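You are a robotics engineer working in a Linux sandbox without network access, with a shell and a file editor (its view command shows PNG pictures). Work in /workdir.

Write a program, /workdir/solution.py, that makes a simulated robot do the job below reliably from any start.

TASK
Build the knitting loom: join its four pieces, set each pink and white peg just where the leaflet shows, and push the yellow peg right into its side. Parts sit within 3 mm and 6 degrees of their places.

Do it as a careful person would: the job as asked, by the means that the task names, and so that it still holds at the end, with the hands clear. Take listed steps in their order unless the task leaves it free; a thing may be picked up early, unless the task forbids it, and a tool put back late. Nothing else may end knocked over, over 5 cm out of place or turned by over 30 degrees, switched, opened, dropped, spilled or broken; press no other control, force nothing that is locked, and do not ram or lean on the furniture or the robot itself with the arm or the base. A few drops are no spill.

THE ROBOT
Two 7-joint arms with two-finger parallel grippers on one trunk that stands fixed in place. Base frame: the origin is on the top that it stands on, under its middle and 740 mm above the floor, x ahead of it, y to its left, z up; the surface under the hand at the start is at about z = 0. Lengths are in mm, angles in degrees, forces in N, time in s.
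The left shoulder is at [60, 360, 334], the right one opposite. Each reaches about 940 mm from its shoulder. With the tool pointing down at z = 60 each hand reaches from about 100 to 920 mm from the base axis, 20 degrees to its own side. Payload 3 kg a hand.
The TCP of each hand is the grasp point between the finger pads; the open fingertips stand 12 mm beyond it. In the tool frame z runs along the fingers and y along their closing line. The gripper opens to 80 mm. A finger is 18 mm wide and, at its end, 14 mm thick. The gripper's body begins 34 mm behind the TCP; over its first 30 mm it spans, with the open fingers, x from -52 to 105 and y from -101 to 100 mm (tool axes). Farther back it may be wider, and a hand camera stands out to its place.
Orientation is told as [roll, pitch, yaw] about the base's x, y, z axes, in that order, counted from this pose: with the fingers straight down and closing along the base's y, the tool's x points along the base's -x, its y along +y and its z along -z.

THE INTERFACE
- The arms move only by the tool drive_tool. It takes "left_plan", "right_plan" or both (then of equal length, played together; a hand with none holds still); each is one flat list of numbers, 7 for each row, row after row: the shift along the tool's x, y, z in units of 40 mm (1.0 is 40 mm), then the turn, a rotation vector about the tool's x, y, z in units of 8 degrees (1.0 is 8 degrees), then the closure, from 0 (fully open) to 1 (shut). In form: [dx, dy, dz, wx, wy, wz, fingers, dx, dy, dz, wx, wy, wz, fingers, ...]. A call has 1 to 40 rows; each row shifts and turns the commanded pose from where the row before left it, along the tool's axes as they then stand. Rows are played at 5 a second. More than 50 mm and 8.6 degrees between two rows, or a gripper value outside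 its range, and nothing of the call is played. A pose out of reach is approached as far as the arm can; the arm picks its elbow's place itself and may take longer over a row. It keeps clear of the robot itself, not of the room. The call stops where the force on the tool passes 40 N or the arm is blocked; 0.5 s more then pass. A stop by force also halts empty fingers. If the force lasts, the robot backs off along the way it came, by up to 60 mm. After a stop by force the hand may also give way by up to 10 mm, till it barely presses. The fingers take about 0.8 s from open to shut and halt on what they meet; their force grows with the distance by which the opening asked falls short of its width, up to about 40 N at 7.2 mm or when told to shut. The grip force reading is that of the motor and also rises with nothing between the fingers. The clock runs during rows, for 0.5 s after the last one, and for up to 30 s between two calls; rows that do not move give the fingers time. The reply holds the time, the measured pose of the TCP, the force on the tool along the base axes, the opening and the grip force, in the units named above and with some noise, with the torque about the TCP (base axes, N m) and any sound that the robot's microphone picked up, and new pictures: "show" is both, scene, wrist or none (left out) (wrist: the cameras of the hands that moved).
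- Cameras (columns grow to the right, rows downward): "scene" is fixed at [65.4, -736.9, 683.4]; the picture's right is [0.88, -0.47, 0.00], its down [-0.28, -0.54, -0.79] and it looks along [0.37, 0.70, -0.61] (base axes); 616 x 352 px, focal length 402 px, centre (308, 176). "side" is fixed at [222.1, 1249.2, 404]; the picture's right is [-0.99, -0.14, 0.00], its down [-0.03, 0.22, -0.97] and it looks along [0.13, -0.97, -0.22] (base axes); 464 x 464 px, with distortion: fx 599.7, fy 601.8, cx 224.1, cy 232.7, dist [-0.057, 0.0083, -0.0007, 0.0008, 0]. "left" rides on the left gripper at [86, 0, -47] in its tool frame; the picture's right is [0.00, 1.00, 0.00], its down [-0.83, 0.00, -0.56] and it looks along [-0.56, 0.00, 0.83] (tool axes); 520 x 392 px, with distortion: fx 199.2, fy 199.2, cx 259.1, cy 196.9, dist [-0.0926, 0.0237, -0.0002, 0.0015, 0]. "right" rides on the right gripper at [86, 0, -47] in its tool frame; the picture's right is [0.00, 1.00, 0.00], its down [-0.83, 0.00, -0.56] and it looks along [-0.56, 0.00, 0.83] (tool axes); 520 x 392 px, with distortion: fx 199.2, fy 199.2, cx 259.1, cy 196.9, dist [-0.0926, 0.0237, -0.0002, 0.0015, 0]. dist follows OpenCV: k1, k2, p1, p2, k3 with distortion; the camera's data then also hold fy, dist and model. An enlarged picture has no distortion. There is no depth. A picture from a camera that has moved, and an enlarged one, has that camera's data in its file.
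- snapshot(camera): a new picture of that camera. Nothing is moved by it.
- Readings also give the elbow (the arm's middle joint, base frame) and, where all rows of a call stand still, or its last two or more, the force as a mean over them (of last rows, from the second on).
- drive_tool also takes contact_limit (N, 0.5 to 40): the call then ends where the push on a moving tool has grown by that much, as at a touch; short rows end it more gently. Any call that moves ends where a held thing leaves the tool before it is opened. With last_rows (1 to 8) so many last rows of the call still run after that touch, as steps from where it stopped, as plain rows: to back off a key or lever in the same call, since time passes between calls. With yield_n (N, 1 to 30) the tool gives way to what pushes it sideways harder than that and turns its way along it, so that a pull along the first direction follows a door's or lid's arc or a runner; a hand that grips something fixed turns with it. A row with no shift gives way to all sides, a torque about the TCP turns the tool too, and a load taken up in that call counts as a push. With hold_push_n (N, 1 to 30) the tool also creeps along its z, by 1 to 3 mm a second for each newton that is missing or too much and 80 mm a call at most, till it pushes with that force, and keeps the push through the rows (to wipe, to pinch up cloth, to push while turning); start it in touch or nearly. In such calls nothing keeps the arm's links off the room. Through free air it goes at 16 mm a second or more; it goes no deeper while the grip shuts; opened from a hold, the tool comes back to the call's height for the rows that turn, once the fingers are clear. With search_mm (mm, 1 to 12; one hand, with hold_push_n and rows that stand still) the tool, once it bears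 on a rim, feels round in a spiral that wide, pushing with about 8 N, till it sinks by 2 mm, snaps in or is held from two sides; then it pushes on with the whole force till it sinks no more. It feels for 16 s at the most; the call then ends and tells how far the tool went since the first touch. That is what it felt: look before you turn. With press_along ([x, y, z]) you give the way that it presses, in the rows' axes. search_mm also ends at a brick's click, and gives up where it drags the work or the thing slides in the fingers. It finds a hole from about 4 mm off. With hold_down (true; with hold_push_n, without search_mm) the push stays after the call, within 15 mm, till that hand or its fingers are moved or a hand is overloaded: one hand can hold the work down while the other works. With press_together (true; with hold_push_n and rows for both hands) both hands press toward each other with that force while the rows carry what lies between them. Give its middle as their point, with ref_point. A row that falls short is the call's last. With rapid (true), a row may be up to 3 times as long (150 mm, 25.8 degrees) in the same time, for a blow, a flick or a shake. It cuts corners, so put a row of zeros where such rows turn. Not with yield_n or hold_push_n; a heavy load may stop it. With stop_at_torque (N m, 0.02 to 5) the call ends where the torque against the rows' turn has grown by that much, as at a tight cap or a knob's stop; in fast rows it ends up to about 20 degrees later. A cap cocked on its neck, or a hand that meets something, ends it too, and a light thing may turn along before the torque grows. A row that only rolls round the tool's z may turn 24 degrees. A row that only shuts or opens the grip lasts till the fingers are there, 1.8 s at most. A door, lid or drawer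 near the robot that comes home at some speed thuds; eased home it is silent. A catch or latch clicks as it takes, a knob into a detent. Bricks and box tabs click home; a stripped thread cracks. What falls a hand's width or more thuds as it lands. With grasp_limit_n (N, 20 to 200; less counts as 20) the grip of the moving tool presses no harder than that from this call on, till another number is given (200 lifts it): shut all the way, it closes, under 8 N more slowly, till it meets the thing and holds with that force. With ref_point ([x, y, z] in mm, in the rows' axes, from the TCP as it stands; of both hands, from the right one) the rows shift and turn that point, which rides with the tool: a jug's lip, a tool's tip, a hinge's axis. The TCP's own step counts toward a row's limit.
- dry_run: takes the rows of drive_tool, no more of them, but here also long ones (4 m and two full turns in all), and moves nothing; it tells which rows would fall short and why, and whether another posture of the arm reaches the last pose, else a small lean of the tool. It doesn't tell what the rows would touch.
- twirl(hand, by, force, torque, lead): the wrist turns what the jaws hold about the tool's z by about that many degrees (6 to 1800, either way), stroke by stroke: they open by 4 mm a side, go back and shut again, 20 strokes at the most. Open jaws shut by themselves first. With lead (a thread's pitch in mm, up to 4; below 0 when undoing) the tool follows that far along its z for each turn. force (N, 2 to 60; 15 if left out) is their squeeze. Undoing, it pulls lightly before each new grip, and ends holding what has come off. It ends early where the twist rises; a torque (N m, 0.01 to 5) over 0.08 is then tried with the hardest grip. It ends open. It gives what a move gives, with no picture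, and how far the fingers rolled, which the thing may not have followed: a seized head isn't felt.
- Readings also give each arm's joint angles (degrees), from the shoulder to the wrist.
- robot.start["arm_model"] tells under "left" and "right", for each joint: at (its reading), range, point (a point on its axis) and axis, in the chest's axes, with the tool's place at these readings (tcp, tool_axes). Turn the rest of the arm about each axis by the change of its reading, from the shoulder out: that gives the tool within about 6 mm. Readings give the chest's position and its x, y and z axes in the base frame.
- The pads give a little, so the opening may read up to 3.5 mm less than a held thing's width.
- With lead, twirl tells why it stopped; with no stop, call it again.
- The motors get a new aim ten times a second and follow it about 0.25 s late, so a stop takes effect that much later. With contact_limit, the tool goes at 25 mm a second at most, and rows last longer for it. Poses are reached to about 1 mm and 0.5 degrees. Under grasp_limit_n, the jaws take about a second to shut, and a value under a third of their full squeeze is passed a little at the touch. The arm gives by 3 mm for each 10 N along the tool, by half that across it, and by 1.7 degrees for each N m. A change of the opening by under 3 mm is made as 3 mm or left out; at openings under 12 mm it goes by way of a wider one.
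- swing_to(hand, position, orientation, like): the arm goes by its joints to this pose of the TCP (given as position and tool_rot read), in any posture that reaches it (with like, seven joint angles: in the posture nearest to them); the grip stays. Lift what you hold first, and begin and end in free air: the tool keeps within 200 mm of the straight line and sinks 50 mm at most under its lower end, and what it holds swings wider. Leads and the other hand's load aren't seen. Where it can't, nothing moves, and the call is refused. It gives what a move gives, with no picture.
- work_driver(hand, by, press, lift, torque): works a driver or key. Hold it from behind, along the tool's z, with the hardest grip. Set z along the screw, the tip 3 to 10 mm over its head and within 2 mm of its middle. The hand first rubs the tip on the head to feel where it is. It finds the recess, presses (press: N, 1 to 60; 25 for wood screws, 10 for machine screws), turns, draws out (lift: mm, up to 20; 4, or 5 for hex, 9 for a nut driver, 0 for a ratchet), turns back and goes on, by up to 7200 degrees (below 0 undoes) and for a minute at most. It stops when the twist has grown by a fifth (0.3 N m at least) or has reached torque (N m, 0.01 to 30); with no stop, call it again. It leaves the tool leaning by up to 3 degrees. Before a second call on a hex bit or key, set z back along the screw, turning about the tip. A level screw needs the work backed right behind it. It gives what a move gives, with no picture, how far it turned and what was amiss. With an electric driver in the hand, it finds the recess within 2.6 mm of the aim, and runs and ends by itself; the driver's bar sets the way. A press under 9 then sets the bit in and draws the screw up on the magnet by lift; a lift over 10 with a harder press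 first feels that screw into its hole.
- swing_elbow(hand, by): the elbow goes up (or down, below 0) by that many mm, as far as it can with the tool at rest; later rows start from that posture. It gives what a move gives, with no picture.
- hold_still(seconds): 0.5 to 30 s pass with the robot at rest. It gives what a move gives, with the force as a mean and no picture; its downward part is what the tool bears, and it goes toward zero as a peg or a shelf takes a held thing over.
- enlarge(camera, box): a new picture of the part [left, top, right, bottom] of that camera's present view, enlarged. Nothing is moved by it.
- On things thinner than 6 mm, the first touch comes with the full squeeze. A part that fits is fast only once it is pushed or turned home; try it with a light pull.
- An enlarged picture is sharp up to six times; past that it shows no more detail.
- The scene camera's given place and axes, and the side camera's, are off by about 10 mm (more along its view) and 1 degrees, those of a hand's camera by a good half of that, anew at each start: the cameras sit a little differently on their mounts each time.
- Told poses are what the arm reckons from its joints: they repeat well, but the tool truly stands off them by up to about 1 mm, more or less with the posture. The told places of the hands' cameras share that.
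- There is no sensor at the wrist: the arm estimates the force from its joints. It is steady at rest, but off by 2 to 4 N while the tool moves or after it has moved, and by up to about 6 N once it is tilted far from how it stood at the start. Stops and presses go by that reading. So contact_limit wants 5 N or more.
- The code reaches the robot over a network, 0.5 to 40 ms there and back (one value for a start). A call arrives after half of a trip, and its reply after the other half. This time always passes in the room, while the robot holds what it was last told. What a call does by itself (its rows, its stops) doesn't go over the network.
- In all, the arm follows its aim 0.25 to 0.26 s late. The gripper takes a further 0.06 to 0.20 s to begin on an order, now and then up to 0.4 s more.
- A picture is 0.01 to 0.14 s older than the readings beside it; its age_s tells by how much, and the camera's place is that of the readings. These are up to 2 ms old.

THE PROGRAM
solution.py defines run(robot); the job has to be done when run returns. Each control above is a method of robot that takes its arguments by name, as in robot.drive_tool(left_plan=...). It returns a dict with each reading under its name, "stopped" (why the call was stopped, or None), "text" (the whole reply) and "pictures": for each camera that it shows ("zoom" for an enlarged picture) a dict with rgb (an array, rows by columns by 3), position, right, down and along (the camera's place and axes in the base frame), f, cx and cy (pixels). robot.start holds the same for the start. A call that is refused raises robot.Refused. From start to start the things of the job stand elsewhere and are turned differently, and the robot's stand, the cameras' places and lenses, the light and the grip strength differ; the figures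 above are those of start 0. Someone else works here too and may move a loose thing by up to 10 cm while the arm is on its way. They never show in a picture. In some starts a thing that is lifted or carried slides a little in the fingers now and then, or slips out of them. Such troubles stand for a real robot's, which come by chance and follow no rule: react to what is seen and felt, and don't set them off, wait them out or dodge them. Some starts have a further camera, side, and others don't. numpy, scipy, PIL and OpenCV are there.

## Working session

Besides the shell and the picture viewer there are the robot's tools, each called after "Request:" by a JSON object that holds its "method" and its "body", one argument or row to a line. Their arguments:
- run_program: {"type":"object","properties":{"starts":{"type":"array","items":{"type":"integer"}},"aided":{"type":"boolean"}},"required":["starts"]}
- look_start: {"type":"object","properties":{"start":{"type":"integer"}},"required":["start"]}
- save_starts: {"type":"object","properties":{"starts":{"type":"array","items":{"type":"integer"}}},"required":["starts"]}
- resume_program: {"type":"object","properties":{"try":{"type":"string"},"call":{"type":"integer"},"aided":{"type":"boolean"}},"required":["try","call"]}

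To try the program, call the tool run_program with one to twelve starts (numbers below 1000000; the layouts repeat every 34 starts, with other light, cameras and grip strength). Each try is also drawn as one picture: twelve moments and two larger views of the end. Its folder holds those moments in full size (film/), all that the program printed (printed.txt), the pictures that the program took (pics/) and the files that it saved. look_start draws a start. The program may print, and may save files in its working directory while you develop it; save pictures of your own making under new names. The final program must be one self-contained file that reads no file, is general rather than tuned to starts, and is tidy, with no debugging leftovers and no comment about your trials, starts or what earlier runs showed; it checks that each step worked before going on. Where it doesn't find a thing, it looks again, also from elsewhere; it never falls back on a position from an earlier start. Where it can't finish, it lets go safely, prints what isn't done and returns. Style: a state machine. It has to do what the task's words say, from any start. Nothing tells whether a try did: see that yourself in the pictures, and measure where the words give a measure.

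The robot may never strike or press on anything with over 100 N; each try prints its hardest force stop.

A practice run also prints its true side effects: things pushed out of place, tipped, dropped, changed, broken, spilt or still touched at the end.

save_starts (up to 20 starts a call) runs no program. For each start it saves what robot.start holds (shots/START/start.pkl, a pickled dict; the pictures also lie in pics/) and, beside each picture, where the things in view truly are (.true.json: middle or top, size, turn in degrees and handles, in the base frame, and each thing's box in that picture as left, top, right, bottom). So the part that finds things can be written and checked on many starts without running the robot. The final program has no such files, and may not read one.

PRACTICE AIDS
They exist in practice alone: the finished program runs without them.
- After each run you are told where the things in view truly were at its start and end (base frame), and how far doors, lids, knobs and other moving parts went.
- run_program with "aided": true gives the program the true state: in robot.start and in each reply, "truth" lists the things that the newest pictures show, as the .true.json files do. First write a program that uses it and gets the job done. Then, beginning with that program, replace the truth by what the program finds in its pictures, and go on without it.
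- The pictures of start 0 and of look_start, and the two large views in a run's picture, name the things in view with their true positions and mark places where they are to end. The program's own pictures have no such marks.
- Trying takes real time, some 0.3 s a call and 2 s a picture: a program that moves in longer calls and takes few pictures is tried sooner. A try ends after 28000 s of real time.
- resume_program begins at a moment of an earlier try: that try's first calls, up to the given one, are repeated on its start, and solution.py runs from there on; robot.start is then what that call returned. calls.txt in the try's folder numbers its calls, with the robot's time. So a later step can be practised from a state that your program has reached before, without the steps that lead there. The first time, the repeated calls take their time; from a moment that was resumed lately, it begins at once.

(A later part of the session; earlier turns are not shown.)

```bash
cd /workdir && cat src/70_job.py
```

```text
# ---------------------------------------------------------------- the job

class State(Enum):
    SURVEY = auto()
    CHOOSE = auto()
    FIND_SIDE_HOLE = auto()
    PLAN_SITE = auto()
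    FETCH = auto()
    SHOVE = auto()
    CARRY = auto()
    AIM = auto()
    LAY = auto()
    ENTER = auto()
    SEAT = auto()
    RELEASE = auto()
    CHECK = auto()
    INSPECT = auto()
    RECOVER = auto()
    PARK = auto()
    END = auto()


SURVEY_BEARINGS = {"right": (-80, -45, -10, 25, 60), "left": (-45, -10, 25, 60)}
MOST_SETBACKS = 6
MOST_TASKS = 60
EASY = 6.0
TOUCH = 10.0
HOVER = 2.5
BITE = 8.5
SEARCH = ((0, 0), (0, 0), (0.9, 0), (-0.9, 0), (0, 0.9), (0, -0.9), (1.8, 0), (-1.8, 0))
FAIR, POOR = 0.55, 0.3
IN_HAND = (1.5, 0.7, 0.7, 0.7, 1.5, 0.7)
SLIPPED = (5, 1, 5, 1.5, 10, 1.5)
TUMBLED = (5, 5, 1.5, 4, 4, 8)
# What may have become of a held thing: how far it has sunk, the slack and the reach of its fit, and how unlikely it is.
SLIPS = ((0, IN_HAND, 2, 0.0), (3, IN_HAND, 2, 0.1), (6, IN_HAND, 2, 0.1), (-3, IN_HAND, 2, 0.1),
         (0, SLIPPED, 9, 0.15), (8, SLIPPED, 12, 0.25))


class Job:
    """The state machine.  Each state has a method of its name, which returns the next state or raises Trouble."""

    def __init__(self, robot):
        self.rig = Rig(robot)
        self.things = []
        self.clutter = None
        self.loom = Loom()
        self.side_hole_sought = False
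        self.task = None
        self.gripped = None
        self.held = None
        self.misses = 0
        self.surveys = 0
        self.history = []
        self.most_seated = 0
        self.setbacks = 0
        self.failures = Counter()

    def run(self):
        state = State.SURVEY
        while state is not State.END:
            try:
                state = getattr(self, state.name.lower())()
            except Trouble as trouble:
                print(f"{state.name}: {trouble}")
                self.setbacks += 1
                state = State.RECOVER if self.setbacks < MOST_SETBACKS + 3 else State.END
        missing = [seat for seat in KINDS if seat not in self.loom.parts]
        print("Not done: " + ", ".join(missing) if missing else "The loom is built.")

    # -------- finding out

    def survey(self):
        """Maps the table with both cameras and works out how far the loom has got."""
        views = self.sweep((0, 12, -12)[self.surveys % 3])
        plan = Plan(views, WHOLE_TABLE if self.surveys else WORK_AREA)
        if self.clutter is None:
            calibrate_on_fingers(views)
            calibrate_on_things(views, find_flats(plan, 14))
        if len(self.loom.pieces) > 1:
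            follow_loom(plan, list(self.loom.parts.values()))
        things = find_flats(plan, 5, self.things)
        if len(self.loom.pieces) < len(PIECES):
            things = review_pieces(plan, things)
        for colour in ("pink", "white", "yellow"):
            things += find_pegs(plan, colour, things, self.things)
        things += ([cradle_under(peg) for peg in of_kind(things, PEG, "yellow") if on_cradle(peg)]
                   or of_kind(self.things, CRADLE, "wood"))
        self.recognise(things)
        self.things, self.clutter = things, Clutter(views, things)
        self.surveys += 1
        unseen = [kind for kind, count in STOCK.items() if len(of_kind(things, *kind)) < count]
        return State.SURVEY if unseen and self.surveys % 3 else State.CHOOSE

    def sweep(self, shift):
        """Pictures of the whole table, taken at bearings that are shifted by so much."""
        self.clear_away(*self.rig.arms)
        views = []
        for arm in self.rig.arms:
            arm.grip(OPEN)
            for bearing in SURVEY_BEARINGS[arm.name]:
                arm.perch(bearing + shift)
                views += arm.tiles()
            arm.perch(arm.PARKING)
        return views

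    def recognise(self, things):
        """Carries what is known over to newly found things: the purple bar's front, and seated pegs now hidden."""
        before, now = ([bar for bar in of_kind(found, BAR, "purple") if not bar.tumbled] for found in (self.things, things))
        if before and now and before[0].pose[:3, 0] @ now[0].pose[:3, 0] < 0:
            now[0].pose = now[0].pose @ frame(yaw=180)
        stayed = before and now and np.abs(before[0].bounds - now[0].bounds).max() < 20
        loom = Loom.recognised(things, now[0]) if now else Loom()
        for seat in set(self.loom.parts) - set(loom.parts) - set(PIECES):
            if loom.berth(seat) and len(of_kind(things, *KINDS[seat])) < STOCK[KINDS[seat]]:
                things.append(Thing(*KINDS[seat], loom.berth(seat).pose))
                loom.take(seat, things[-1])
        self.loom = loom if len(loom.parts) > 1 or (stayed and self.loom.parts) else Loom()
        self.side_hole_sought &= bool(stayed or self.loom.parts)

    def find_side_hole(self):
        """Looks at a long side of the purple bar, and turns the bar's frame if the hole is on the other."""
        bar = self.some(self.things, BAR, "purple")[0]
        room = self.planner.room()
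        choices = []
        for turn in (frame(), frame(yaw=180)):
            hole = bar.pose @ turn @ SIDE_HOLE
            choices += [(cost + 60 * bool(arm.parked), arm, tool, turn)
                        for cost, arm, tool in vantages(room, self.rig.arms, hole[:3, 3], heading(hole[:3, 2]))[:4]]
        for _, arm, tool, turn in sorted(choices, key=lambda choice: choice[0]):
            if self.can_travel(arm, tool):
                arm.move(*self.way_to(arm, tool))
                view = arm.look(bar.bounds)
                self.refit(bar, view, 6)
                if side_hole_contrast(view, bar.pose @ turn) < 0.08:
                    turn = turn @ frame(yaw=180)
                bar.pose = bar.pose @ turn
                if turn[0, 0] < 0:
                    self.loom = Loom()
                break
        self.side_hole_sought = True
        return State.CHOOSE

    # -------- deciding

    @property
    def planner(self):
        return Planner(self.rig.arms, self.clutter, self.things)

    @staticmethod
    def some(things, shape, colour):
        found = of_kind(things, shape, colour)
        if not found:
            raise Trouble(f"no {Thing(shape, colour, frame()).name} is to be seen")
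        return found

    def plan_site(self):
        self.loom.site = self.planner.choose_site()
        if self.loom.site is None:
            raise Trouble("there is no room for the loom")
        return State.CHOOSE

    def choose(self):
        """Picks the next task in the leaflet's order."""
        self.task = None
        open_seats = [[seat for seat in step if seat not in self.loom.parts] for step in STEPS]
        seats = next((seats for seats in open_seats if seats), None)
        if seats is None:
            return State.INSPECT
        if len(self.history) >= MOST_TASKS:
            return State.PARK
        if not self.side_hole_sought and not self.some(self.things, BAR, "purple")[0].tumbled:
            return State.FIND_SIDE_HOLE
        if self.loom.site is None:
            return State.PLAN_SITE
        self.task = next(filter(self.can_do, self.options(seats)), None)
        if self.task is None:
            raise Trouble(f"found no way to set the {seats[0]}")
        self.history.append(self.task)
        return State.FETCH

    def options(self, seats):
        """Tasks, the best first, that clear the site, or else bring a thing to one of these seats or nearer to it."""
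        planner, model = self.planner, Loom.finished(self.loom.site)
        loose = [thing for thing in self.things
                 if thing.shape in (BAR, BEND, PEG) and thing not in self.loom.parts.values()]
        due = self.some(loose, *KINDS[seats[0]])
        berths = [self.loom.berth(seat) for seat in seats]
        for thing, berth in itertools.product(due, berths):
            if self.loom.engaged(berth, thing):
                yield from self.best(planner.tasks([thing], [berth]))
        for thing in loose:
            amiss = seats[0] in PIECES and (thing.tumbled or in_the_way(thing, model))
            if due != [thing] and (amiss or planner.hemmed_in(thing, model)):
                own = [model.berth(seat) for seat in self.loom.open_seats(thing)]
                yield from self.best(planner.detours(thing, own, model))
        direct = self.best(planner.tasks(due, berths))
        easy = [task for task in direct if self.reluctance(task) < EASY]
        yield from easy
        yield from self.best(direct[len(easy):] + [task for thing in due for task in planner.detours(thing, berths, model)])
        if due[0].shape is BAR:
            yield from self.best(planner.shoves(due[0]))

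    def best(self, tasks):
        """The most promising tasks; few of them take a thing with the same arm and grasp."""
        kept, alike = [], Counter()
        for task in sorted(tasks, key=self.reluctance):
            alike[task.thing, task.arm, task.grasp] += 1
            kept += [task] * (alike[task.thing, task.arm, task.grasp] <= 3)
        return kept[:36]

    def reluctance(self, task):
        """A task's cost, with what speaks against it now: pegs in a rack can wait, and detours shouldn't repeat."""
        repeats = sum(old.thing is task.thing and abs(old.berth.pose[2, 2] - task.berth.pose[2, 2]) < 0.5
                      for old in self.history)
        return (task.cost + racked(task.thing) + (3 + 4 * repeats) * (not task.berth.seat) + 0.5 * bool(task.arm.parked)
                + 2.5 * self.failures[task.arm, task.grasp, task.berth.seat])

    def can_do(self, task):
        """Whether there is a clear way to the thing and on to its berth, and the arm can follow it."""
        arm, held = task.arm, inv(task.grasp.pose)
        there = self.planner.room().route(arm, arm.pose, task.over_pick, task.grasp.opening)
        onward = there and self.planner.room([task.thing]).route(arm, task.pick, task.over_berth(held),
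                                                                 task.grasp.opening, (task.thing.shape, held))
        if not onward:
            return False
        self.make_room(arm, task.pick, task.berth.pose)
        if arm.can_follow([*there, task.pick, *onward, task.berth.pose @ task.grasp.pose]):
            return True
        if arm.parked:
            return False
        self.clear_away(arm)
        return self.can_do(task)

    # -------- moving a thing

    def fetch(self):
        """Goes to the thing, finds it anew from above and from close by, and grips it."""
        task, arm = self.task, self.task.arm
        arm.grip(task.grasp.opening)
        arm.move(*self.way_to(arm, task.over_pick))
        task.thing.pose = task.origin
        view = arm.look(task.thing.bounds)
        if self.lies_reversed(task.thing, view):
            return State.CHOOSE
        task.origin = self.refit(task.thing, view, 6)
        arm.move(arm.drift @ raised(task.pick, 45))
        for height in (11, 0) if task.grasp in CRADLE_GRASPS else (0,):
            arm.move(arm.drift @ raised(task.pick, height), step=10, contact_limit=TOUCH)
            task.origin = self.refit(task.thing, arm.look(task.thing.bounds), 3, least=POOR)
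        if apart(arm.pose, arm.drift @ task.pick) > 0.7:
            arm.move(arm.drift @ task.pick, step=3)
        if not task.grasp.opening:
            return State.SHOVE
        arm.grip(0)
        self.held = inv(arm.pose) @ arm.drift @ task.pick @ inv(task.grasp.pose)
        self.held = self.gripped = shifted(self.held, [0, -(self.held @ task.grasp.pose)[1, 3], 0])
        self.check_grip()
        return State.SEAT if self.loom.engaged(task.berth, task.thing) else State.CARRY

    def shove(self):
        task, arm = self.task, self.task.arm
        arm.try_move(arm.drift @ task.berth.pose @ task.grasp.pose, step=4, contact_limit=TOUCH)
        arm.try_move(raised(arm.pose, 72), step=20)
        return State.SURVEY

    def carry(self):
        """Takes the thing to its berth; a piece may swing down, and is looked at before it goes across or sinks."""
        task, arm = self.task, self.task.arm
        way = self.way_to(arm, task.over_berth(self.held), task.thing)
        if task.thing.shape is PEG:
            arm.move(*way)
        else:
            for leg in (way[:2], way[2:-1]):
                arm.move(*leg)
                view = arm.look(carry(arm.pose @ self.held, task.thing.shape.bounds))
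                if not self.locate_load(view) and not task.grasp.skew:
                    raise Trouble(f"the {task.thing.name} is not seen in the hand")
            arm.move(way[-1], step=10, contact_limit=TOUCH)
        self.misses = 0
        return State.AIM

    def aim(self):
        """Finds the thing in the hand and its berth in one wide picture."""
        task = self.task
        self.check_grip()
        view = self.wide_look()
        seen = self.locate_load(view)
        if not task.berth.hosts:
            return State.LAY
        if not seen:
            raise Trouble(f"the {task.thing.name} is not seen in the hand")
        self.locate_loom(view, task.berth.hosts)
        return State.ENTER

    def lay(self):
        """Lowers the thing onto the table until it is there or is felt to touch."""
        task, arm = self.task, self.task.arm
        arm.move(self.tool_for(raised(task.berth.pose, 6)), step=10, contact_limit=TOUCH)
        arm.try_move(self.tool_for(raised(task.berth.pose, -0.3)), step=1.5, contact_limit=TOUCH)
        return State.RELEASE

    def enter(self):
        """Lines the thing up with its berth and feels it in; after a miss it aims a little beside the place."""
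        task, arm, berth = self.task, self.task.arm, self.task.berth
        over = task.over_berth(self.held)
        arm.move(self.tool_for(berth.pose @ frame(z=berth.depth + 9)),
                 self.tool_for(berth.pose @ frame(z=berth.depth + HOVER + 1)), step=10, contact_limit=TOUCH)
        self.push(self.line_up(frame(*SEARCH[self.misses], berth.depth + HOVER)) - berth.depth + BITE)
        height = self.measure()[2, 3]
        if height > berth.depth - BITE / 2 and berth.seat in PEG_SEATS:
            arm.feel_round(-berth.pose[:3, 2])
            height = self.measure()[2, 3]
        if height < berth.depth - BITE / 2:
            return State.SEAT
        arm.move(shifted(arm.pose, (berth.depth + 9 - height) * berth.pose[:3, 2]), arm.drift @ over, step=5)
        self.misses += 1
        if self.misses == len(SEARCH):
            raise Trouble(f"the {task.thing.name} did not go in")
        return State.AIM

    def seat(self):
        """Pushes the thing home; a bend is first turned about its joint, so that its open end will take the bar."""
        task = self.task
        for _ in range(4):
            error = self.measure()
            if task.berth.seat not in BENDS or abs(yaw_of(error)) < 0.2:
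                break
            joint = task.thing.pose @ frame(*task.berth.mouths[0])
            self.nudge(joint @ frame(yaw=-yaw_of(error)) @ inv(joint) @ task.thing.pose)
        for _ in range(3):
            self.push(error[2, 3] + (2.5 if task.berth.seat == YELLOW else 1.2))
            error = self.measure()
            if error[2, 3] < 1.5:
                return State.RELEASE
        raise Trouble(f"the {task.thing.name} did not go home")

    def release(self):
        self.let_go()
        return State.CHECK

    def check(self):
        """Looks whether the thing is where it should be; one that is only nearly seated will be gripped again."""
        task, berth = self.task, self.task.berth
        view = task.arm.look(np.vstack([task.thing.bounds] + [host.bounds for host in berth.hosts]))
        if berth.hosts:
            self.locate_loom(view, berth.hosts)
        self.refit(task.thing, view, 6, berth)
        if berth.hosts and not self.loom.engaged(berth, task.thing):
            raise Trouble(f"the {task.thing.name} is not in its seat")
        if berth.seat and (not berth.hosts or self.loom.misfit(berth.seat, task.thing) < SEATED):
            self.loom.take(berth.seat, task.thing)
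            self.loom.settle()
        if len(self.loom.parts) > self.most_seated:
            self.most_seated, self.setbacks = len(self.loom.parts), 0
        self.side_hole_sought &= berth.seat != "purple bar"
        return State.CHOOSE

    # -------- ending

    def inspect(self):
        """Looks at the finished loom from all round until each part has been seen in its seat."""
        doubts = {seat: [] for seat in KINDS}
        for turn in (-55, 125, -145, 35):
            view = doubts and self.view_from(raised(self.loom.site, 20)[:3, 3], yaw_of(self.loom.site) + turn,
                                             np.vstack([thing.bounds for thing in self.loom.parts.values()]))
            if view:
                self.locate_loom(view)
                for seat in list(doubts):
                    self.examine(seat, view, doubts)
        for seat in set(doubts) - set(PIECES):
            peg = self.loom.parts.pop(seat)
            peg.pose = (doubts[seat] or [peg.pose])[0]
        if not all(doubts.values()):
            raise Trouble(f"not seen in their seats: {', '.join(doubts)}")
        return State.CHOOSE if len(self.loom.parts) < len(KINDS) else State.PARK

    def examine(self, seat, view, doubts):
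        """Lifts the doubt about a part that is seen in its seat, or notes where else it is seen."""
        thing = self.loom.parts[seat]
        fit = self.fit_resting(thing, view, 4, self.loom.berth(seat))
        if fit.quality > FAIR and self.loom.misfit(seat, replace(thing, pose=fit.pose)) < SEATED:
            del doubts[seat]
        elif fit.quality > FAIR:
            doubts[seat].append(fit.pose)

    def recover(self):
        """Puts down what a hand still holds, or what has stuck to a pad, and starts afresh from new pictures."""
        task = self.task
        if task:
            self.failures[task.arm, task.grasp, task.berth.seat] += 1
            for _ in range(3):
                if self.held is not None and task.arm.width > 5:
                    self.put_back()
                self.let_go()
                task.arm.grip(0)
                if task.arm.width < 5:
                    break
                self.held = inv(task.grasp.pose)
        self.task = None
        return State.SURVEY if self.setbacks < MOST_SETBACKS else State.PARK

    def put_back(self):
        """Takes the held thing to a place of rest, unless it is in its berth by now; a piece may be hanging down."""
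        arm, thing, berth = self.task.arm, self.task.thing, self.task.berth
        thing.pose = inv(arm.drift) @ arm.pose @ self.held
        if self.loom.engaged(berth, thing):
            return
        if berth.hosts and apart(thing.pose, berth.pose) < 30:
            arm.try_move(shifted(arm.pose, 20 * berth.pose[:3, 2]), step=5)
        goal = self.planner.resting_place(self.task) @ inv(self.held)
        way = self.planner.room([thing]).route(arm, arm.pose, goal, arm.width, (thing.shape, self.held),
                                               high=thing.shape is not PEG)
        if not way or arm.try_move(*way[:-1]):
            goal = raised(arm.pose, -carry(arm.pose @ self.held, thing.shape.bounds)[:, 2].min())
        arm.try_move(goal, step=4, contact_limit=TOUCH)

    def park(self):
        self.clear_away(*self.rig.arms)
        return State.END

    # -------- what the states share: moving

    def way_to(self, arm, goal, load=None):
        self.make_room(arm, goal)
        way = self.planner.room([load] if load else []).route(arm, arm.pose, goal, arm.width,
                                                              load and (load.shape, self.held))
        if not way:
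            raise Trouble(f"the {arm.name} hand has no clear way")
        return way

    def can_travel(self, arm, goal):
        self.make_room(arm, goal)
        way = self.planner.room().route(arm, arm.pose, goal, arm.width)
        return bool(way) and arm.can_follow(way)

    def make_room(self, arm, *goals):
        """Parks the other arm, farther round if this one has to work near its shoulder."""
        other = arm.other
        self.clear_away(other)
        if other.parked == other.PARKING and any(apart(goal, frame(*other.base)) < 280 for goal in goals):
            other.perch(other.FAR_PARKING)

    def clear_away(self, *arms):
        """Takes arms up, in from the wall and out to their own sides."""
        arms = [arm for arm in arms if not arm.parked]
        for arm in arms:
            bearing, _, z, *turns = arm.stance(arm.pose)
            high = arm.pose_at([bearing, 400, 380, *turns])
            way = self.clutter and self.planner.room().route(arm, arm.pose, high, arm.width)
            arm.try_move(*(way or [raised(arm.pose, max(0, 380 - z)), high]))
        for arm in arms[::-1]:
            arm.perch(arm.PARKING)

    def tool_for(self, pose):
        """The tool's pose that brings the held thing to this pose."""
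        return self.task.arm.drift @ pose @ inv(self.held)

    def nudge(self, pose):
        """Moves the held thing toward a pose; a small step is cut short, as sticking joints tend to overshoot it."""
        arm = self.task.arm
        step = untwist(inv(arm.pose) @ self.tool_for(pose))
        arm.move(arm.pose @ twist(step - np.clip(0.4 * step, -0.4, 0.4)), step=3)

    def push(self, distance):
        """Moves the held thing along its berth, gently, and stops at a touch."""
        arm = self.task.arm
        arm.try_move(shifted(arm.pose, -distance * self.task.berth.pose[:3, 2]), step=1.5, contact_limit=TOUCH)
        self.check_grip()

    def line_up(self, target):
        """Steers the held thing to a pose in its berth's frame; gives the height that it has then."""
        berth = self.task.berth
        for tries_left in range(4, -1, -1):
            pose = self.measure()
            miss = carry(pose, berth.mouths) - carry(target, berth.mouths)
            near = np.abs(miss[:, :2]).max() < (0.5 if self.task.thing.shape is PEG else 0.3)
            if not tries_left or (near and np.abs(miss[:, 2]).max() < 1.2):
                return pose[2, 3]
            self.nudge(berth.pose @ target)

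    def let_go(self):
        """Opens the fingers and rises; a peg that clings to a pad is first freed by rocking the hand."""
        thing, arm, opening = self.task.thing, self.task.arm, self.task.grasp.opening
        held, self.held, level, width = self.held, None, arm.pose, arm.width
        arm.grip(opening)
        play = (opening - width) / 2
        for rock in (8, 10, 12) if held is not None and width > 5 else ():
            thing.pose = inv(arm.drift) @ level @ held
            aside = self.offside(thing, play) if thing.shape is PEG else 0
            if abs(aside) < max(play / 2, 1):
                break
            rocked = [level @ frame(pitch=rock), level @ frame(pitch=-rock), level]
            level = level @ frame(y=0.7 * aside)
            arm.try_move(*rocked, level, contact_limit=2 * TOUCH)
        arm.try_move(raised(level, 72), step=20)

    def check_grip(self):
        task, shape = self.task, self.task.thing.shape
        width = shape.box[2][1] if abs(task.grasp.pose[2, 1]) > 0.9 else 12 if shape is PEG else 31
        if abs(task.arm.width - width + 0.5) > 4:
            raise Trouble(f"the {task.thing.name} is not in the grip")

    # -------- what the states share: seeing

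    def view_from(self, point, bearing, bounds):
        """A picture of a point and what is round it from about this bearing; None if no hand can get there."""
        choices = vantages(self.planner.room(), self.rig.arms, point, bearing)
        for _, arm, tool in sorted(choices, key=lambda choice: choice[0] + 30 * bool(choice[1].parked))[:6]:
            if self.can_travel(arm, tool):
                arm.move(*self.way_to(arm, tool))
                return arm.look(bounds)
        return None

    def fit_resting(self, thing, view, reach, berth=None):
        """Fits a thing that rests on the table or in a rack, or a peg that sits in a berth."""
        guess, slack, axes = thing.settled().pose, ON_TABLE, np.eye(4)
        if thing.shape is not PEG:
            slack = TUMBLED if thing.tumbled else ON_TABLE
        elif berth and berth.hosts:
            guess, slack, axes = berth.pose, (1, 1, 4, 1, 1, 0.1), berth.pose
        elif thing.upright:
            slack = (*ON_TABLE[:5], 0.1)
        others = [other for other in neighbours(thing, self.things) if other.shape is not CRADLE]
        return fit_shape(thing.shape, [thing.colour], guess, [view], slack, reach, others, axes)

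    def refit(self, thing, view, reach, berth=None, least=FAIR):
        """Finds a thing that is not held where it should be, give or take `reach`, unless it is out of sight."""
        fit = self.fit_resting(thing, view, reach, berth)
        if fit.sought > 25:
            if fit.quality < least:
                raise Trouble(f"the {thing.name} is not where it was")
            thing.pose = replace(thing, pose=fit.pose).settled().pose
        return thing.pose

    def lies_reversed(self, thing, view):
        """Whether a lying peg turns out to have its head at the other end; its pose is then put right."""
        if thing.shape is not PEG or thing.upright:
            return False
        pose, own = thing.pose, self.fit_resting(thing, view, 6)
        thing.pose = end_for_end(pose)
        other = self.fit_resting(thing, view, 6)
        better = other.quality > max(own.quality + 0.1, FAIR)
        thing.pose = other.pose if better else pose
        return better

    def locate_loom(self, view, hosts=()):
        """Finds the loom as a whole, and then some of its pieces one by one."""
        self.loom.square_up()
        if not any(self.locate(self.loom.pieces, view, reach) for reach in (8, 20)):
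            raise Trouble("the loom is not where it was")
        for host in hosts:
            self.locate([host], view, 2)

    def locate(self, pieces, view, reach):
        """Finds some of the loom's pieces, as one body; tells whether they were seen."""
        group = Group([replace(piece, pose=levelled(piece.pose)) for piece in pieces])
        others = [thing for thing in self.things if thing not in pieces
                  and any(neighbours(piece, [thing]) for piece in pieces)]
        slack = (reach / 2, reach / 2, 0.7, 0.4, 0.4, reach / 2)
        fit = max((fit_shape(group, {piece.colour for piece in pieces}, np.eye(4), [view], slack, span, others)
                   for span in (reach, 0)), key=lambda fit: fit.quality)
        if fit.quality > 0.4:
            for piece, level in zip(pieces, group.things):
                piece.pose = fit.pose @ level.pose
            self.loom.settle()
        return fit.quality > 0.4

    def locate_load(self, view):
        """Finds the held thing in the fingers; tells whether it was seen.

        Its pose at gripping stays the guess for later pictures, unless it has clearly slipped.
        While the loom hides most of it, it is taken to sit in the fingers as it did before.
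        """
        thing, best = self.task.thing, POOR
        thing.pose = view.tool @ self.held
        gripped, others = view.tool @ self.gripped, neighbours(thing, self.loom.parts.values())
        for sunk, slack, reach, doubt in SLIPS:
            if best < 1 - doubt:
                fit = fit_shape(thing.shape, [thing.colour], raised(gripped, -sunk), [view], slack, reach, others,
                                view.tool)
                if fit.sought < 33 and not doubt:
                    return True
                if fit.quality - doubt > best and (fit.quality > FAIR or not doubt):
                    best, thing.pose, self.held = fit.quality - doubt, fit.pose, inv(view.tool) @ fit.pose
                    self.gripped = self.held if doubt else self.gripped
        return best > POOR

    def offside(self, peg, play):
        """How far along the closing line a peg has followed one of the fingers as they opened by `play` each."""
        view = self.task.arm.look(peg.bounds)
        across, others = view.tool[:3, 1], neighbours(peg, self.loom.parts.values())
        fit = max((fit_shape(PEG, [peg.colour], shifted(peg.pose, side * play * across), [view], (2, 2, 2, 4, 4, 4), 3,
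                             others, view.tool) for side in (0, -1, 1)), key=lambda fit: fit.quality)
        return across @ (carry(fit.pose, PEG.middle) - peg.place) if fit.quality > POOR else 0.0

    def wide_look(self):
        task, arm = self.task, self.task.arm
        return arm.look(np.vstack([carry(arm.pose @ self.held, task.thing.shape.bounds)]
                                  + [host.bounds for host in task.berth.hosts]))

    def close_look(self):
        task, arm = self.task, self.task.arm
        eye = carry(arm.pose, MOUNT[:3, 3])
        mouth = min(carry(task.berth.pose @ frame(z=task.berth.depth), task.berth.mouths),
                    key=lambda mouth: norm(mouth - eye))
        load = carry(arm.pose @ self.held, PEG.bounds) if task.thing.shape is PEG else cube(mouth + [0, 0, 12], 12)
        return arm.look(np.vstack([cube(mouth, 24), load]))

    def measure(self):
        """The held thing's pose in its berth's frame, from a close picture if that shows enough of the loom."""
        berth, found = self.task.berth, False
        if berth.seat != YELLOW:
            view = self.close_look()
            self.locate_load(view)
            found = self.locate(berth.hosts, view, 2.5)
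        if not found:
            view = self.wide_look()
            self.locate_load(view)
            self.locate_loom(view, berth.hosts)
        return inv(berth.pose) @ self.task.thing.pose


def run(robot):
    Job(robot).run()
```

```bash
cd /workdir && cat dev/tail.py && cat dev/resume.txt && cat dev/build.sh && cat dev/sum.py
```

```text
import resource, pickle, os, time, io, traceback
np.set_printoptions(precision=2, suppress=True, linewidth=200)
class DEV: calls = 0; state = ''; log = None; job = None; n = 0; t0 = time.time()
def say(*a):
    DEV.log.write(' '.join(str(round(float(x), 2)) if isinstance(x, float) else str(x) for x in a) + '\n'); DEV.log.flush()
_G = {k: v for k, v in globals().items() if isinstance(v, (type, Prism, Turned))}
for _n in ('BAR_GRASPS', 'BEND_GRASPS', 'UPRIGHT_GRASPS', 'LYING_GRASPS', 'CRADLE_GRASPS', 'ENDWAYS_GRASPS'):
    for _k, _g in enumerate(globals()[_n]): _G[f'{_n}{_k}'] = _g
for _s, _n in ((BAR, 'TBAR'), (BEND, 'TBEND')):
    for _k, _g in enumerate(TUMBLED_GRASPS[_s]): _G[f'{_n}{_k}'] = _g
_ID = {id(v): k for k, v in _G.items()}
def dev_dump(job, name):
    class P(pickle.Pickler):
        def persistent_id(s, o): return 'robot' if o is job.rig.robot else _ID.get(id(o))
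    keep = job.rig.readings; job.rig.readings = {k: v for k, v in keep.items() if k != 'pictures'}
    P(open(name, 'wb')).dump((job, DEV.calls, DEV.state)); job.rig.readings = keep
def dev_load(name, robot):
    class U(pickle.Unpickler):
        def persistent_load(s, k): return robot if k == 'robot' else _G[k]
    return U(open(name, 'rb')).load()
_call = Rig.call
def call(self, control, **a):
    DEV.calls += 1
    r = _call(self, control, **a)
    if r.get('stopped') or r.get('sound'): say('    !', DEV.calls, control, (r.get('stopped') or '')[:90], r.get('sound') or '', [(r.get(h + '_position'), r.get(h + '_wrist_force')) for h in ('right', 'left') if h + '_plan' in a])
    if control == 'dry_run' and 'every' not in r['text']: say('    dry', r['text'][:200])
    return r
Rig.call = call
_fit = fit_shape
def fit_shape(shape, colours, guess, views, slack, reach, others=(), axes=np.eye(4)):
    f = _fit(shape, colours, guess, views, slack, reach, others, axes)
    if len(views) == 1 and DEV.state != 'survey':
        v = views[0]; sc = 1.5
        if not hasattr(v, 'im'): v.im = cv2.resize(v.rgb[..., ::-1], None, fx=sc, fy=sc, interpolation=cv2.INTER_CUBIC); v.nm = f'd{DEV.calls:04d}_{DEV.state}.jpg'
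        c = visible_contour(v, shape, f.pose, others)
        for u in v.project(carry(f.pose, c.points)): cv2.circle(v.im, tuple(int(x) for x in np.clip(((u+.5)*sc-.5)*16, -1e6, 1e6)), 14, (0, 0, 255), -1, cv2.LINE_AA, 4)
        for m in f.matches:
            for u, e in zip(m.pixels, m.misses(f.pose)):
                if abs(e) < .9: cv2.circle(v.im, tuple(int(x) for x in ((u+.5)*sc-.5)*16), 16, (0, 255, 0), -1, cv2.LINE_AA, 4)
        cv2.imwrite(v.nm, v.im)
        mid = carry(guess, shape.middle); d = axes[:3, :3].T @ (carry(f.pose, shape.middle) - mid)
        say('      fit', DEV.calls, type(shape).__name__[0], '+'.join(sorted(colours)), 'r', reach, 'q', f.quality, 'n', sum(m.sought for m in f.matches), d, axes[:3, :3].T @ untwist(f.pose @ inv(guess))[3:])
    return f
_measure = Job.measure
def measure(self):
    p = _measure(self); say('    meas', untwist(p), 'F', self.task.arm.force, 'w', self.task.arm.width); return p
Job.measure = measure
def _wrap(name):
    f = getattr(Job, name)
    def g(self):
        DEV.state = name
        if name in ('choose', 'fetch', 'recover', 'inspect', 'carry'): dev_dump(self, f'st{DEV.calls:04d}_{name}.pkl')
        say(name.upper(), 'call', DEV.calls, 'clock', self.rig.readings['clock'], 'real', round(time.time() - DEV.t0))
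        try: r = f(self)
        except Trouble as t: say('  TROUBLE', t); print('call', DEV.calls, end=' '); raise
        t = self.task
        if name == 'choose' and t:
            st = t.arm.stance
            say('  task', t.thing.name, t.origin[:3, 3].round(), '->', t.berth.seat or 'spot', t.berth.pose[:3, 3].round(), t.arm.name, 'cost', t.cost, 'pick', st(t.pick).round(), 'put', st(t.berth.pose @ t.grasp.pose).round())
        if name == 'plan_site': say('  site', self.loom.site[:2, 3], yaw_of(self.loom.site))
        if name == 'survey':
            say('  found', dict(Counter(x.colour + ('' if x.shape is PEG else '_f') for x in self.things)), 'lying', sum(x.shape is PEG and not x.upright for x in self.things) - 1, 'seated', len(self.loom.parts), 'MB', resource.getrusage(0).ru_maxrss // 1024)
        if name == 'aim' and t.berth.seat == 'teal bar':
            a, b = map(open_socket, t.berth.hosts, BENDS); say('  gap error', norm(a - b) - 125.0, [wrap(yaw_of(h.pose) - yaw_of(t.berth.pose) - k) for h, k in zip(t.berth.hosts, (0, 180))])
        return r
    setattr(Job, name, g)
for _s in State:
    if _s is not State.END: _wrap(_s.name.lower())
_take = Loom.take
def take(self, seat, thing):
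    if DEV.state == 'check' and seat != 'purple bar': say('  seated', seat, 'misfit', self.misfit(seat, thing), carry(inv(self.berth(seat).pose), thing.pose[:3, 3]))
    _take(self, seat, thing)
Loom.take = take
_try = Arm.try_move
def try_move(self, *p, **k):
    if DEV.state == 'release' and k.get('contact_limit'): say('  rock')
    return _try(self, *p, **k)
Arm.try_move = try_move
_shc = side_hole_contrast
def side_hole_contrast(v, p):
    c = _shc(v, p); say('  side hole contrast', c); return c
_picture = Arm.picture
def picture(self, box):
    v = _picture(self, box); v.call = DEV.calls; return v
Arm.picture = picture
_sweep = Job.sweep
def sweep(self, shift):
    views = _sweep(self, shift)
    self.dev_views = [(v.call, v.camera, v.reading, v.width, v.robot_balls) for v in views]
    dev_dump(self, f'st{DEV.calls:04d}_swept.pkl'); del self.dev_views
    return views
Job.sweep = sweep
MOST_SETBACKS = 3
def run(robot):
    DEV.log = open('log.txt', 'w')
    if 'arm_model' in robot.start and robot.start['clock'] == 0: job = Job(robot)
    else:
        words = min((l.split() for l in open('/workdir/dev/resume.txt') if l.strip()), key=lambda w: abs(dev_load(w[0], robot)[0].rig.readings['clock'] - robot.start['clock']))
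        job, DEV.calls, state = dev_load(words[0], robot); job.__dict__.setdefault('history', [])
        if len(words) > 1: globals()['MOST_TASKS'] = len(job.history) + int(words[1])
        if len(words) > 2: exec(open(words[2]).read(), globals()); state = globals().get('state', state)
        job.rig.readings.update(robot.start)
        first = getattr(Job, state); sv = Job.survey
        def once(self): Job.survey = sv; return first(self)
        Job.survey = once
    try: job.run()
    except Exception: say(traceback.format_exc()); raise
    print('tasks', len(job.history), 'setbacks', sum(1 for l in open('log.txt') if 'TROUBLE' in l), 'calls', DEV.calls, 'clock', job.rig.readings['clock'], 'real', round(time.time() - DEV.t0))
Camera.mount = MOUNT
/workdir/runs/051_start129/st0228_recover.pkl 4
/workdir/runs/054_start122/st0222_choose.pkl 4 /workdir/dev/p_survey.py
#!/bin/bash
cd /workdir; python3 - "$@" <<'P'
import glob,sys
parts=[open(f).read().strip('\n') for f in sorted(glob.glob('src/*.py'))]
open('dev/sol.py','w').write('\n\n\n'.join(parts)+'\n')
open('solution.py','w').write('\n\n\n'.join(parts+[open(f).read().strip('\n') for f in sys.argv[1:]])+'\n')
P
"""dev/sum.py RUNPREFIX: short summary of each log"""
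import sys, glob, re
for d in sorted(glob.glob(f'/workdir/runs/{sys.argv[1]}*')):
    L = open(d + '/log.txt').read().splitlines(); print('==', d.split('/')[-1])
    cur = ''; aims = 0
    for l in L:
        if l.startswith('  task'):
            w = l.split(); m = re.search(r'task (\w+ \w+) \[(.*?)\] -> (.*?) \[.*?\] (\w+) cost (\S+) pick \[(.*?)\] put \[(.*?)\]', l)
            if cur: print(cur)
            cur = f"{call:>4} {m[1] if m[3]=='spot' else m[3]}{'>spot' if m[3]=='spot' else ''} {m[4][0]} c{float(m[5]):.1f} L{float(m[6].split()[4]):.0f}/{float(m[7].split()[4]):.0f} "
        elif l.startswith('CHOOSE'): call = l.split()[2]
        elif l.startswith('ENTER'): cur += 'e'
        elif l.startswith('  gap'): cur += f"(gap {l.split()[2]})"
        elif l.startswith('  seated'): cur += ' ok ' + l.split('misfit')[1].split()[0]
        elif l.startswith('  TROUBLE') or l.startswith('  rock'): cur += f'\n   !! {last} {l.strip()}'
        elif l.startswith('    !') and 'changed by as much' not in l: cur += '\n   !! ' + l.strip()[:110]
        elif l.startswith('  found') or l.startswith('  site'): cur += '\n   ' + l.strip()
        elif l.startswith('    dry'): cur += 'd'
        elif l.startswith('INSPECT') or l.startswith('PARK') or 'Error' in l: cur += '\n' + l
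        if re.match('[A-Z_]+ call', l): last = ' '.join(l.split()[:3])
    print(cur)
```

```bash
cd /workdir && cat src/00_head.py src/10_shapes.py
```

```text
"""Builds the knitting loom with two arms.  Lengths are in mm, angles in degrees, forces in N.

The hand cameras map the table and are calibrated on the fingers and the pieces.  A state machine then
lays the purple bar on a free spot, lowers the two bends and the teal bar onto their dovetails, sets the
pink and the white pegs and pushes the yellow peg in.  Every step is aimed and checked by camera.
"""
import itertools
import math
from collections import Counter
from dataclasses import dataclass, replace
from enum import Enum, auto
from functools import cached_property

import cv2
import numpy as np
from numpy.linalg import inv
from scipy import ndimage
from scipy.optimize import least_squares
from scipy.spatial import cKDTree
from scipy.spatial.transform import Rotation


# ---------------------------------------------------------------- poses (4 x 4 matrices)

def frame(x=0.0, y=0.0, z=0.0, yaw=0.0, pitch=0.0, roll=0.0):
    cy, sy, cp, sp, cr, sr = (f(math.radians(a)) for a in (yaw, pitch, roll) for f in (math.cos, math.sin))
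    return np.array([[cy * cp, cy * sp * sr - sy * cr, cy * sp * cr + sy * sr, x],
                     [sy * cp, sy * sp * sr + cy * cr, sy * sp * cr - cy * sr, y],
                     [-sp, cp * sr, cp * cr, z],
                     [0.0, 0.0, 0.0, 1.0]])


FINGERS_DOWN = frame(pitch=180)


def tool_frame(x, y, z, yaw, lean=0.0):
    """A tool pose; a positive lean about the closing line raises the camera's side."""
    return frame(x, y, z, yaw, lean) @ FINGERS_DOWN


def twist(six):
    """The pose made of a shift and a rotation vector."""
    pose = np.eye(4)
    pose[:3, :3] = cv2.Rodrigues(np.radians(np.asarray(six[3:], float)))[0]
    pose[:3, 3] = six[:3]
    return pose


def untwist(pose):
    return np.r_[pose[:3, 3], Rotation.from_matrix(pose[:3, :3]).as_rotvec(degrees=True)]


def carry(pose, points):
    return np.asarray(points, float) @ pose[:3, :3].T + pose[:3, 3]


def shifted(pose, by):
    moved = pose.copy()
    moved[:3, 3] += by
    return moved


def raised(pose, by):
    return shifted(pose, (0, 0, by))


def heading(vector):
    return math.degrees(math.atan2(vector[1], vector[0]))


def yaw_of(pose):
    return heading(pose[:2, 0])


def wrap(angle):
    return (angle + 180) % 360 - 180


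def norm(vector):
    return float(np.linalg.norm(vector))


def angle_between(a, b):
    return math.degrees(math.atan2(norm(np.cross(a, b)), np.dot(a, b)))


def apart(a, b):
    """The horizontal distance between two poses."""
    return norm(a[:2, 3] - b[:2, 3])


def levelled(pose, z=0.0):
    return frame(pose[0, 3], pose[1, 3], z, yaw_of(pose))


def cube(middle, half):
    return box_corners([(-half, half)] * 3) + middle


def box_corners(box):
    return np.array(list(itertools.product(*box)), float)


def box_distance(points, boxes):
    """Signed distances (points by boxes) to boxes given as ((x0, x1), (y0, y1), (z0, z1))."""
    boxes = np.asarray(boxes, float)
    beyond = np.abs(points[:, None] - boxes.mean(2)) - (boxes[:, :, 1] - boxes[:, :, 0]) / 2
    return np.sqrt((np.maximum(beyond, 0) ** 2).sum(2)) + np.minimum(beyond.max(2), 0)


def ramp(value, zero, one):
    return np.clip((value - zero) / (one - zero), 0, 1)
# ---------------------------------------------------------------- the parts

HEIGHT = 22.0
BEVEL = 0.6
PEG_LENGTH = 52.5
PEG_TIP = 14.0


@dataclass
class Contour:
    """Points on the edges that a camera sees, in the shape's own frame."""
    points: np.ndarray
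    tangents: np.ndarray
    outward: np.ndarray
    kinds: np.ndarray

    SKYLINE, CREASE, HOLE = range(3)

    def select(self, keep):
        return Contour(self.points[keep], self.tangents[keep], self.outward[keep], self.kinds[keep])

    def moved(self, pose):
        turn = pose[:3, :3].T
        return Contour(carry(pose, self.points), self.tangents @ turn, self.outward @ turn, self.kinds)

    @staticmethod
    def joined(parts):
        return Contour(*map(np.concatenate, zip(*(vars(part).values() for part in parts))))


class Prism:
    """A flat part: an anticlockwise outline drawn up from z = 0, with chamfered holes."""
    CELL = 0.25
    REACH = 91

    def __init__(self, outline, holes=(), height=HEIGHT, all_drilled=True):
        self.outline = np.array(outline, float)
        self.holes = np.array(holes if all_drilled else (), float).reshape(-1, 2)
        self.peg_seats = [frame(x, y, height - PEG_TIP) for x, y in holes]
        self.height = height
        self.box = (*zip(self.outline.min(0), self.outline.max(0)), (0, height))
        self.middle = np.mean(self.box, 1)
        self.bounds = np.vstack([np.c_[self.outline, np.full(len(self.outline), z)] for z in (0, height)])
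        self.rim, self.along = self._walk_round()
        self.mask = np.zeros((int(2 * self.REACH / self.CELL),) * 2, np.uint8)
        cv2.fillPoly(self.mask, [np.int32(np.round((self.outline + self.REACH) / self.CELL))], 1)
        self.mask = cv2.erode(self.mask, np.ones((3, 3)))
        grid = np.mgrid[-self.REACH:self.REACH:7, -self.REACH:self.REACH:7].reshape(2, -1).T
        plan = np.vstack([grid[self.covers(grid)], self.rim[::2]])
        self.solid = np.vstack([np.insert(grid[self.covers(grid)], 2, z, axis=1) for z in (4, 11, 18)]).astype(float)
        self.balls = np.vstack([np.c_[plan, np.full(len(plan), height), np.zeros(len(plan))],
                                np.c_[self.rim[::2], np.tile([height / 2, 0], (len(self.rim[::2]), 1))]])

    def _walk_round(self):
        points, tangents = [], []
        for a, b in zip(self.outline, np.roll(self.outline, -1, 0)):
            length = norm(b - a)
            steps = [length / 2] if length < 4 else np.linspace(1.2, length - 1.2, round(length / 2.2))
            points += [a + (b - a) * s / length for s in steps]
            tangents += [(b - a) / length] * len(steps)
        return np.array(points), np.array(tangents)

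    def covers(self, points):
        cells = np.clip(np.round((points[..., :2] + self.REACH) / self.CELL).astype(int), 0, len(self.mask) - 1)
        return self.mask[cells[..., 1], cells[..., 0]] > 0

    def hides(self, points, eye):
        """Which points lie behind this part as seen from the eye."""
        sight = eye - points
        low, high = (np.transpose(self.box)[:, None] - points) / (sight + 1e-9)
        enter, leave = np.clip([np.minimum(low, high).max(1), np.maximum(low, high).min(1)], 0, 1)[..., None]
        share = enter + (leave - enter) * [0.03, 0.08, 0.16, 0.3, 0.45, 0.6, 0.8, 1]
        crossings = points[:, None] + share[..., None] * sight[:, None]
        return (self.covers(crossings) & (share > 0.004) & (leave > enter)).any(1)

    def contour(self, eye):
        parts = [self._rim_contour(eye, self.height, 1), self._rim_contour(eye, 0, -1)]
        if eye[2] > self.height:
            parts += [bore_contour(np.r_[hole, self.height], eye) for hole in self.holes]
        if eye[2] - self.middle[2] < 0.25 * norm(eye - self.middle):
            parts.append(self._corner_contour(eye))
        return Contour.joined(parts)

    def _rim_contour(self, eye, level, up):
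        """The edge round the upper or the lower face."""
        points = np.c_[self.rim, np.full(len(self.rim), level)]
        tangents = np.c_[self.along, np.zeros(len(self.rim))]
        outward = np.cross(tangents, [0, 0, 1])
        sight = (eye - points) / np.linalg.norm(eye - points, axis=1, keepdims=True)
        facing = (sight * outward).sum(1)
        wall, face = facing > 0.06, up * (eye[2] - level) > 0
        points[wall, 2] -= up * (BEVEL / 3 if face else BEVEL) * ramp(np.abs(sight[wall, 2]), 0.1, 0.3)
        seen = wall | (facing < 0.005) if face else wall & ~self.hides(points, eye)
        kinds = np.where(wall & face, Contour.CREASE, Contour.SKYLINE)
        return Contour(points, tangents, outward + [0, 0, up], kinds).select(seen)

    def _corner_contour(self, eye):
        """The edges from face to face at the outline's jutting corners."""
        sides = np.roll(self.outline, -1, 0) - self.outline
        after = np.cross(np.c_[sides, np.zeros(len(sides))], [0, 0, 1]) / np.linalg.norm(sides, axis=1, keepdims=True)
        before = np.roll(after, 1, 0)
        corners, heights = np.nonzero(np.outer(np.cross(before, after)[:, 2] > 0.5, np.ones(8)))
        outward = (before + after)[corners]
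        points = np.c_[self.outline[corners], self.height * (heights + 1) / 9] - BEVEL / 3 * outward
        walls = sum(((eye - points) * normals[corners]).sum(1) > 0 for normals in (before, after))
        contour = Contour(points, np.tile([0, 0, 1], (len(points), 1)), outward,
                          np.where(walls == 2, Contour.CREASE, Contour.SKYLINE))
        return contour.select((walls > 0) & ~self.hides(points + BEVEL * outward, eye))


def bore_contour(mouth, eye, count=20):
    """The lower edge of the chamfer of an upright hole, as far as the rim leaves it in sight."""
    turn = np.arange(count) * 2 * np.pi / count
    radial = np.c_[np.cos(turn), np.sin(turn), np.zeros(count)]
    points = mouth + 4.1 * radial - [0, 0, 1]
    sight = eye - points
    seen = (sight * radial).sum(1) < 1.05 * sight[:, 2]
    return Contour(points, np.cross(radial, [0, 0, 1]), -radial, np.full(count, Contour.HOLE)).select(seen)


class Turned:
    """A round part along z, tip at the origin, made of convex sections given as (z, radius) lists."""

    def __init__(self, sections):
        turn = np.arange(48) * 2 * np.pi / 48
        self.sections = [np.vstack([np.c_[r * np.cos(turn), r * np.sin(turn), np.full(48, z)] for z, r in section])
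                         for section in sections]
        self.profile = np.array([ring for section in sections for ring in section], float)
        widest, length = self.profile[:, 1].max(), self.profile[:, 0].max()
        self.box = ((-widest, widest), (-widest, widest), (0, length))
        self.middle = np.mean(self.box, 1)
        self.bounds = np.vstack(self.sections)[::4]
        self.balls = np.array([[0, 0, z, r] for z, r in
                               [(4, 4.5), (9, 4.5), (16, 6.3), (23, 6.3), (30, 6.3), (37, 6.3), (length - 6.5, 7.8)]])

    def radius(self, z):
        return np.interp(z, self.profile[:, 0] + np.arange(len(self.profile)) * 1e-6, self.profile[:, 1], 0, 0)

    def hides(self, points, eye):
        sight = eye - points
        share = np.clip(-(points[:, :2] * sight[:, :2]).sum(1) / ((sight[:, :2] ** 2).sum(1) + 1e-9), 0, 1)
        length = np.linalg.norm(sight, axis=1, keepdims=True)
        near = points[:, None] + (share[:, None] + np.linspace(-12, 12, 9) / length)[..., None] * sight[:, None]
        radius = self.radius(near[..., 2])
        return ((radius > 0) & (np.hypot(near[..., 0], near[..., 1]) < radius + 0.6)).any(1) & (share > 0)

    def contour(self, eye):
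        ahead = (self.middle - eye) / norm(self.middle - eye)
        across = np.cross(ahead, [0.01, 0.007, 1])
        across /= norm(across)
        axes = np.c_[across, np.cross(ahead, across)]

        def flatten(points):
            return np.float32(1000 * ((points - eye) @ axes) / ((points - eye) @ ahead)[:, None])

        hulls = [section[cv2.convexHull(flatten(section), returnPoints=False)[:, 0]] for section in self.sections]
        outlines = [flatten(hull) for hull in hulls]
        points, tangents, outward = [], [], []
        for index, hull in enumerate(hulls):
            loop = np.vstack([hull, hull[:1]])
            run = np.r_[0, np.cumsum(np.linalg.norm(np.diff(loop, axis=0) @ axes, axis=1))]
            marks = np.arange(0.3, run[-1], 0.8)
            here = np.column_stack([np.interp(marks, run, loop[:, k]) for k in range(3)])
            along = np.diff(loop, axis=0)[np.searchsorted(run, marks, side="right") - 1]
            along /= np.linalg.norm(along, axis=1, keepdims=True)
            out = np.cross(along, ahead)
            out *= np.sign((out * (here - hull.mean(0))).sum(1))[:, None]
            free = np.all([outside(flatten(here), other) > 2 for k, other in enumerate(outlines) if k != index], axis=0)
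            points.append(here[free])
            tangents.append(along[free])
            outward.append(out[free])
        points = np.vstack(points)
        return Contour(points, np.vstack(tangents), np.vstack(outward), np.full(len(points), Contour.SKYLINE))


def outside(points, hull):
    """How far points lie outside a convex polygon that runs anticlockwise."""
    normals = (np.roll(hull, -1, 0) - hull)[:, ::-1] * [1, -1]
    normals = normals / (np.linalg.norm(normals, axis=1, keepdims=True) + 1e-9)
    return (points @ normals.T - (hull * normals).sum(1)).max(1)


def arc(radius, first, last, count, x=0.0):
    return [(x + radius * math.cos(a), radius * math.sin(a)) for a in np.radians(np.linspace(first, last, count))]


def bar_outline():
    end = [(56.9, -15), (56.9, -4.95), (66.9, -7.9), (66.9, 7.9), (56.9, 4.95), (56.9, 15)]
    return end + [(-x, -y) for x, y in end]


def bend_outline():
    def socket(y):
        return [(0.2, y + 5.35), (10.3, y + 8.4), (10.3, y - 8.4), (0.2, y - 5.35)]
    return arc(64.9, -89.82, 89.82, 61) + socket(50) + arc(35.1, 89.67, -89.67, 37) + socket(-50)


def rectangle(length, width):
    return [(length / 2, -width / 2), (length / 2, width / 2), (-length / 2, width / 2), (-length / 2, -width / 2)]


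BAR = Prism(bar_outline(), [(-38, 0), (0, 0), (38, 0)])
BEND = Prism(bend_outline(), arc(50, -67.5, 67.5, 4))
RACK = Prism(rectangle(169.6, 79.5), list(itertools.product((-66, -22, 22, 66), (-22, 22))), 24.0, all_drilled=False)
CRADLE = Prism(rectangle(46, 46), height=16.0)
PEG = Turned([[(0, 3.1), (0.9, 4), (PEG_TIP, 4)],
              [(PEG_TIP, 6), (44, 6)],
              [(44, 6), (47, 7.3), (50, 6.9), (PEG_LENGTH, 3.9)]])
SIDE_HOLE = frame(19, -15, 11, yaw=-90, pitch=90)
UPSIDE_DOWN = frame(z=HEIGHT, roll=180)
ON_SIDE = [frame(z=15, roll=roll) @ frame(z=-HEIGHT / 2) for roll in (90, -90)]
ON_END = [frame(z=66.9, pitch=pitch) @ frame(z=-HEIGHT / 2) for pitch in (90, -90)]
ON_RIM = frame(z=64.9, pitch=90) @ frame(z=-HEIGHT / 2)


@dataclass(eq=False)
class Thing:
    shape: object
    colour: str
    pose: np.ndarray

    @property
    def place(self):
        return carry(self.pose, self.shape.middle)

    @property
    def bounds(self):
        return carry(self.pose, self.shape.bounds)

    @property
    def upright(self):
        return self.pose[2, 2] > 0.9

    @property
    def tumbled(self):
        """Whether this is a piece that doesn't lie flat on the table with its holes up."""
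        return self.shape in (BAR, BEND) and self.bounds[:len(self.shape.outline), 2].max() > 3.5

    @property
    def name(self):
        return f"{self.colour} {'peg' if self.shape is PEG else 'bend' if self.shape is BEND else 'bar'}"

    def balls(self):
        """Balls (x, y, z, radius) that stand for the thing in checks for clearance."""
        poses = [self.pose] + [self.pose @ UPSIDE_DOWN] * bool(self.tumbled)
        return np.vstack([np.c_[carry(pose, self.shape.balls[:, :3]), self.shape.balls[:, 3]] for pose in poses])

    def settled(self):
        """The thing with its pose made exact, if it is a piece or a rack that lies about flat."""
        return self if self.shape is PEG or self.tumbled else replace(self, pose=levelled(self.pose))


def hidden(points, eye, things):
    """Which points lie behind one of the things."""
    behind = np.zeros(len(points), bool)
    for thing in things:
        back = inv(thing.pose)
        behind[~behind] = thing.shape.hides(carry(back, points[~behind]), carry(back, eye))
    return behind


class Group:
    """Things taken as one rigid shape, whose frame is the base's."""

    def __init__(self, things):
        self.things = things
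        self.balls = np.vstack([thing.balls() for thing in things])
        self.middle = self.balls[:, :3].mean(0)

    def contour(self, eye):
        parts = []
        for thing in self.things:
            own = thing.shape.contour(carry(inv(thing.pose), eye)).moved(thing.pose)
            parts.append(own.select(~hidden(own.points, eye, [other for other in self.things if other is not thing])))
        return Contour.joined(parts)
```

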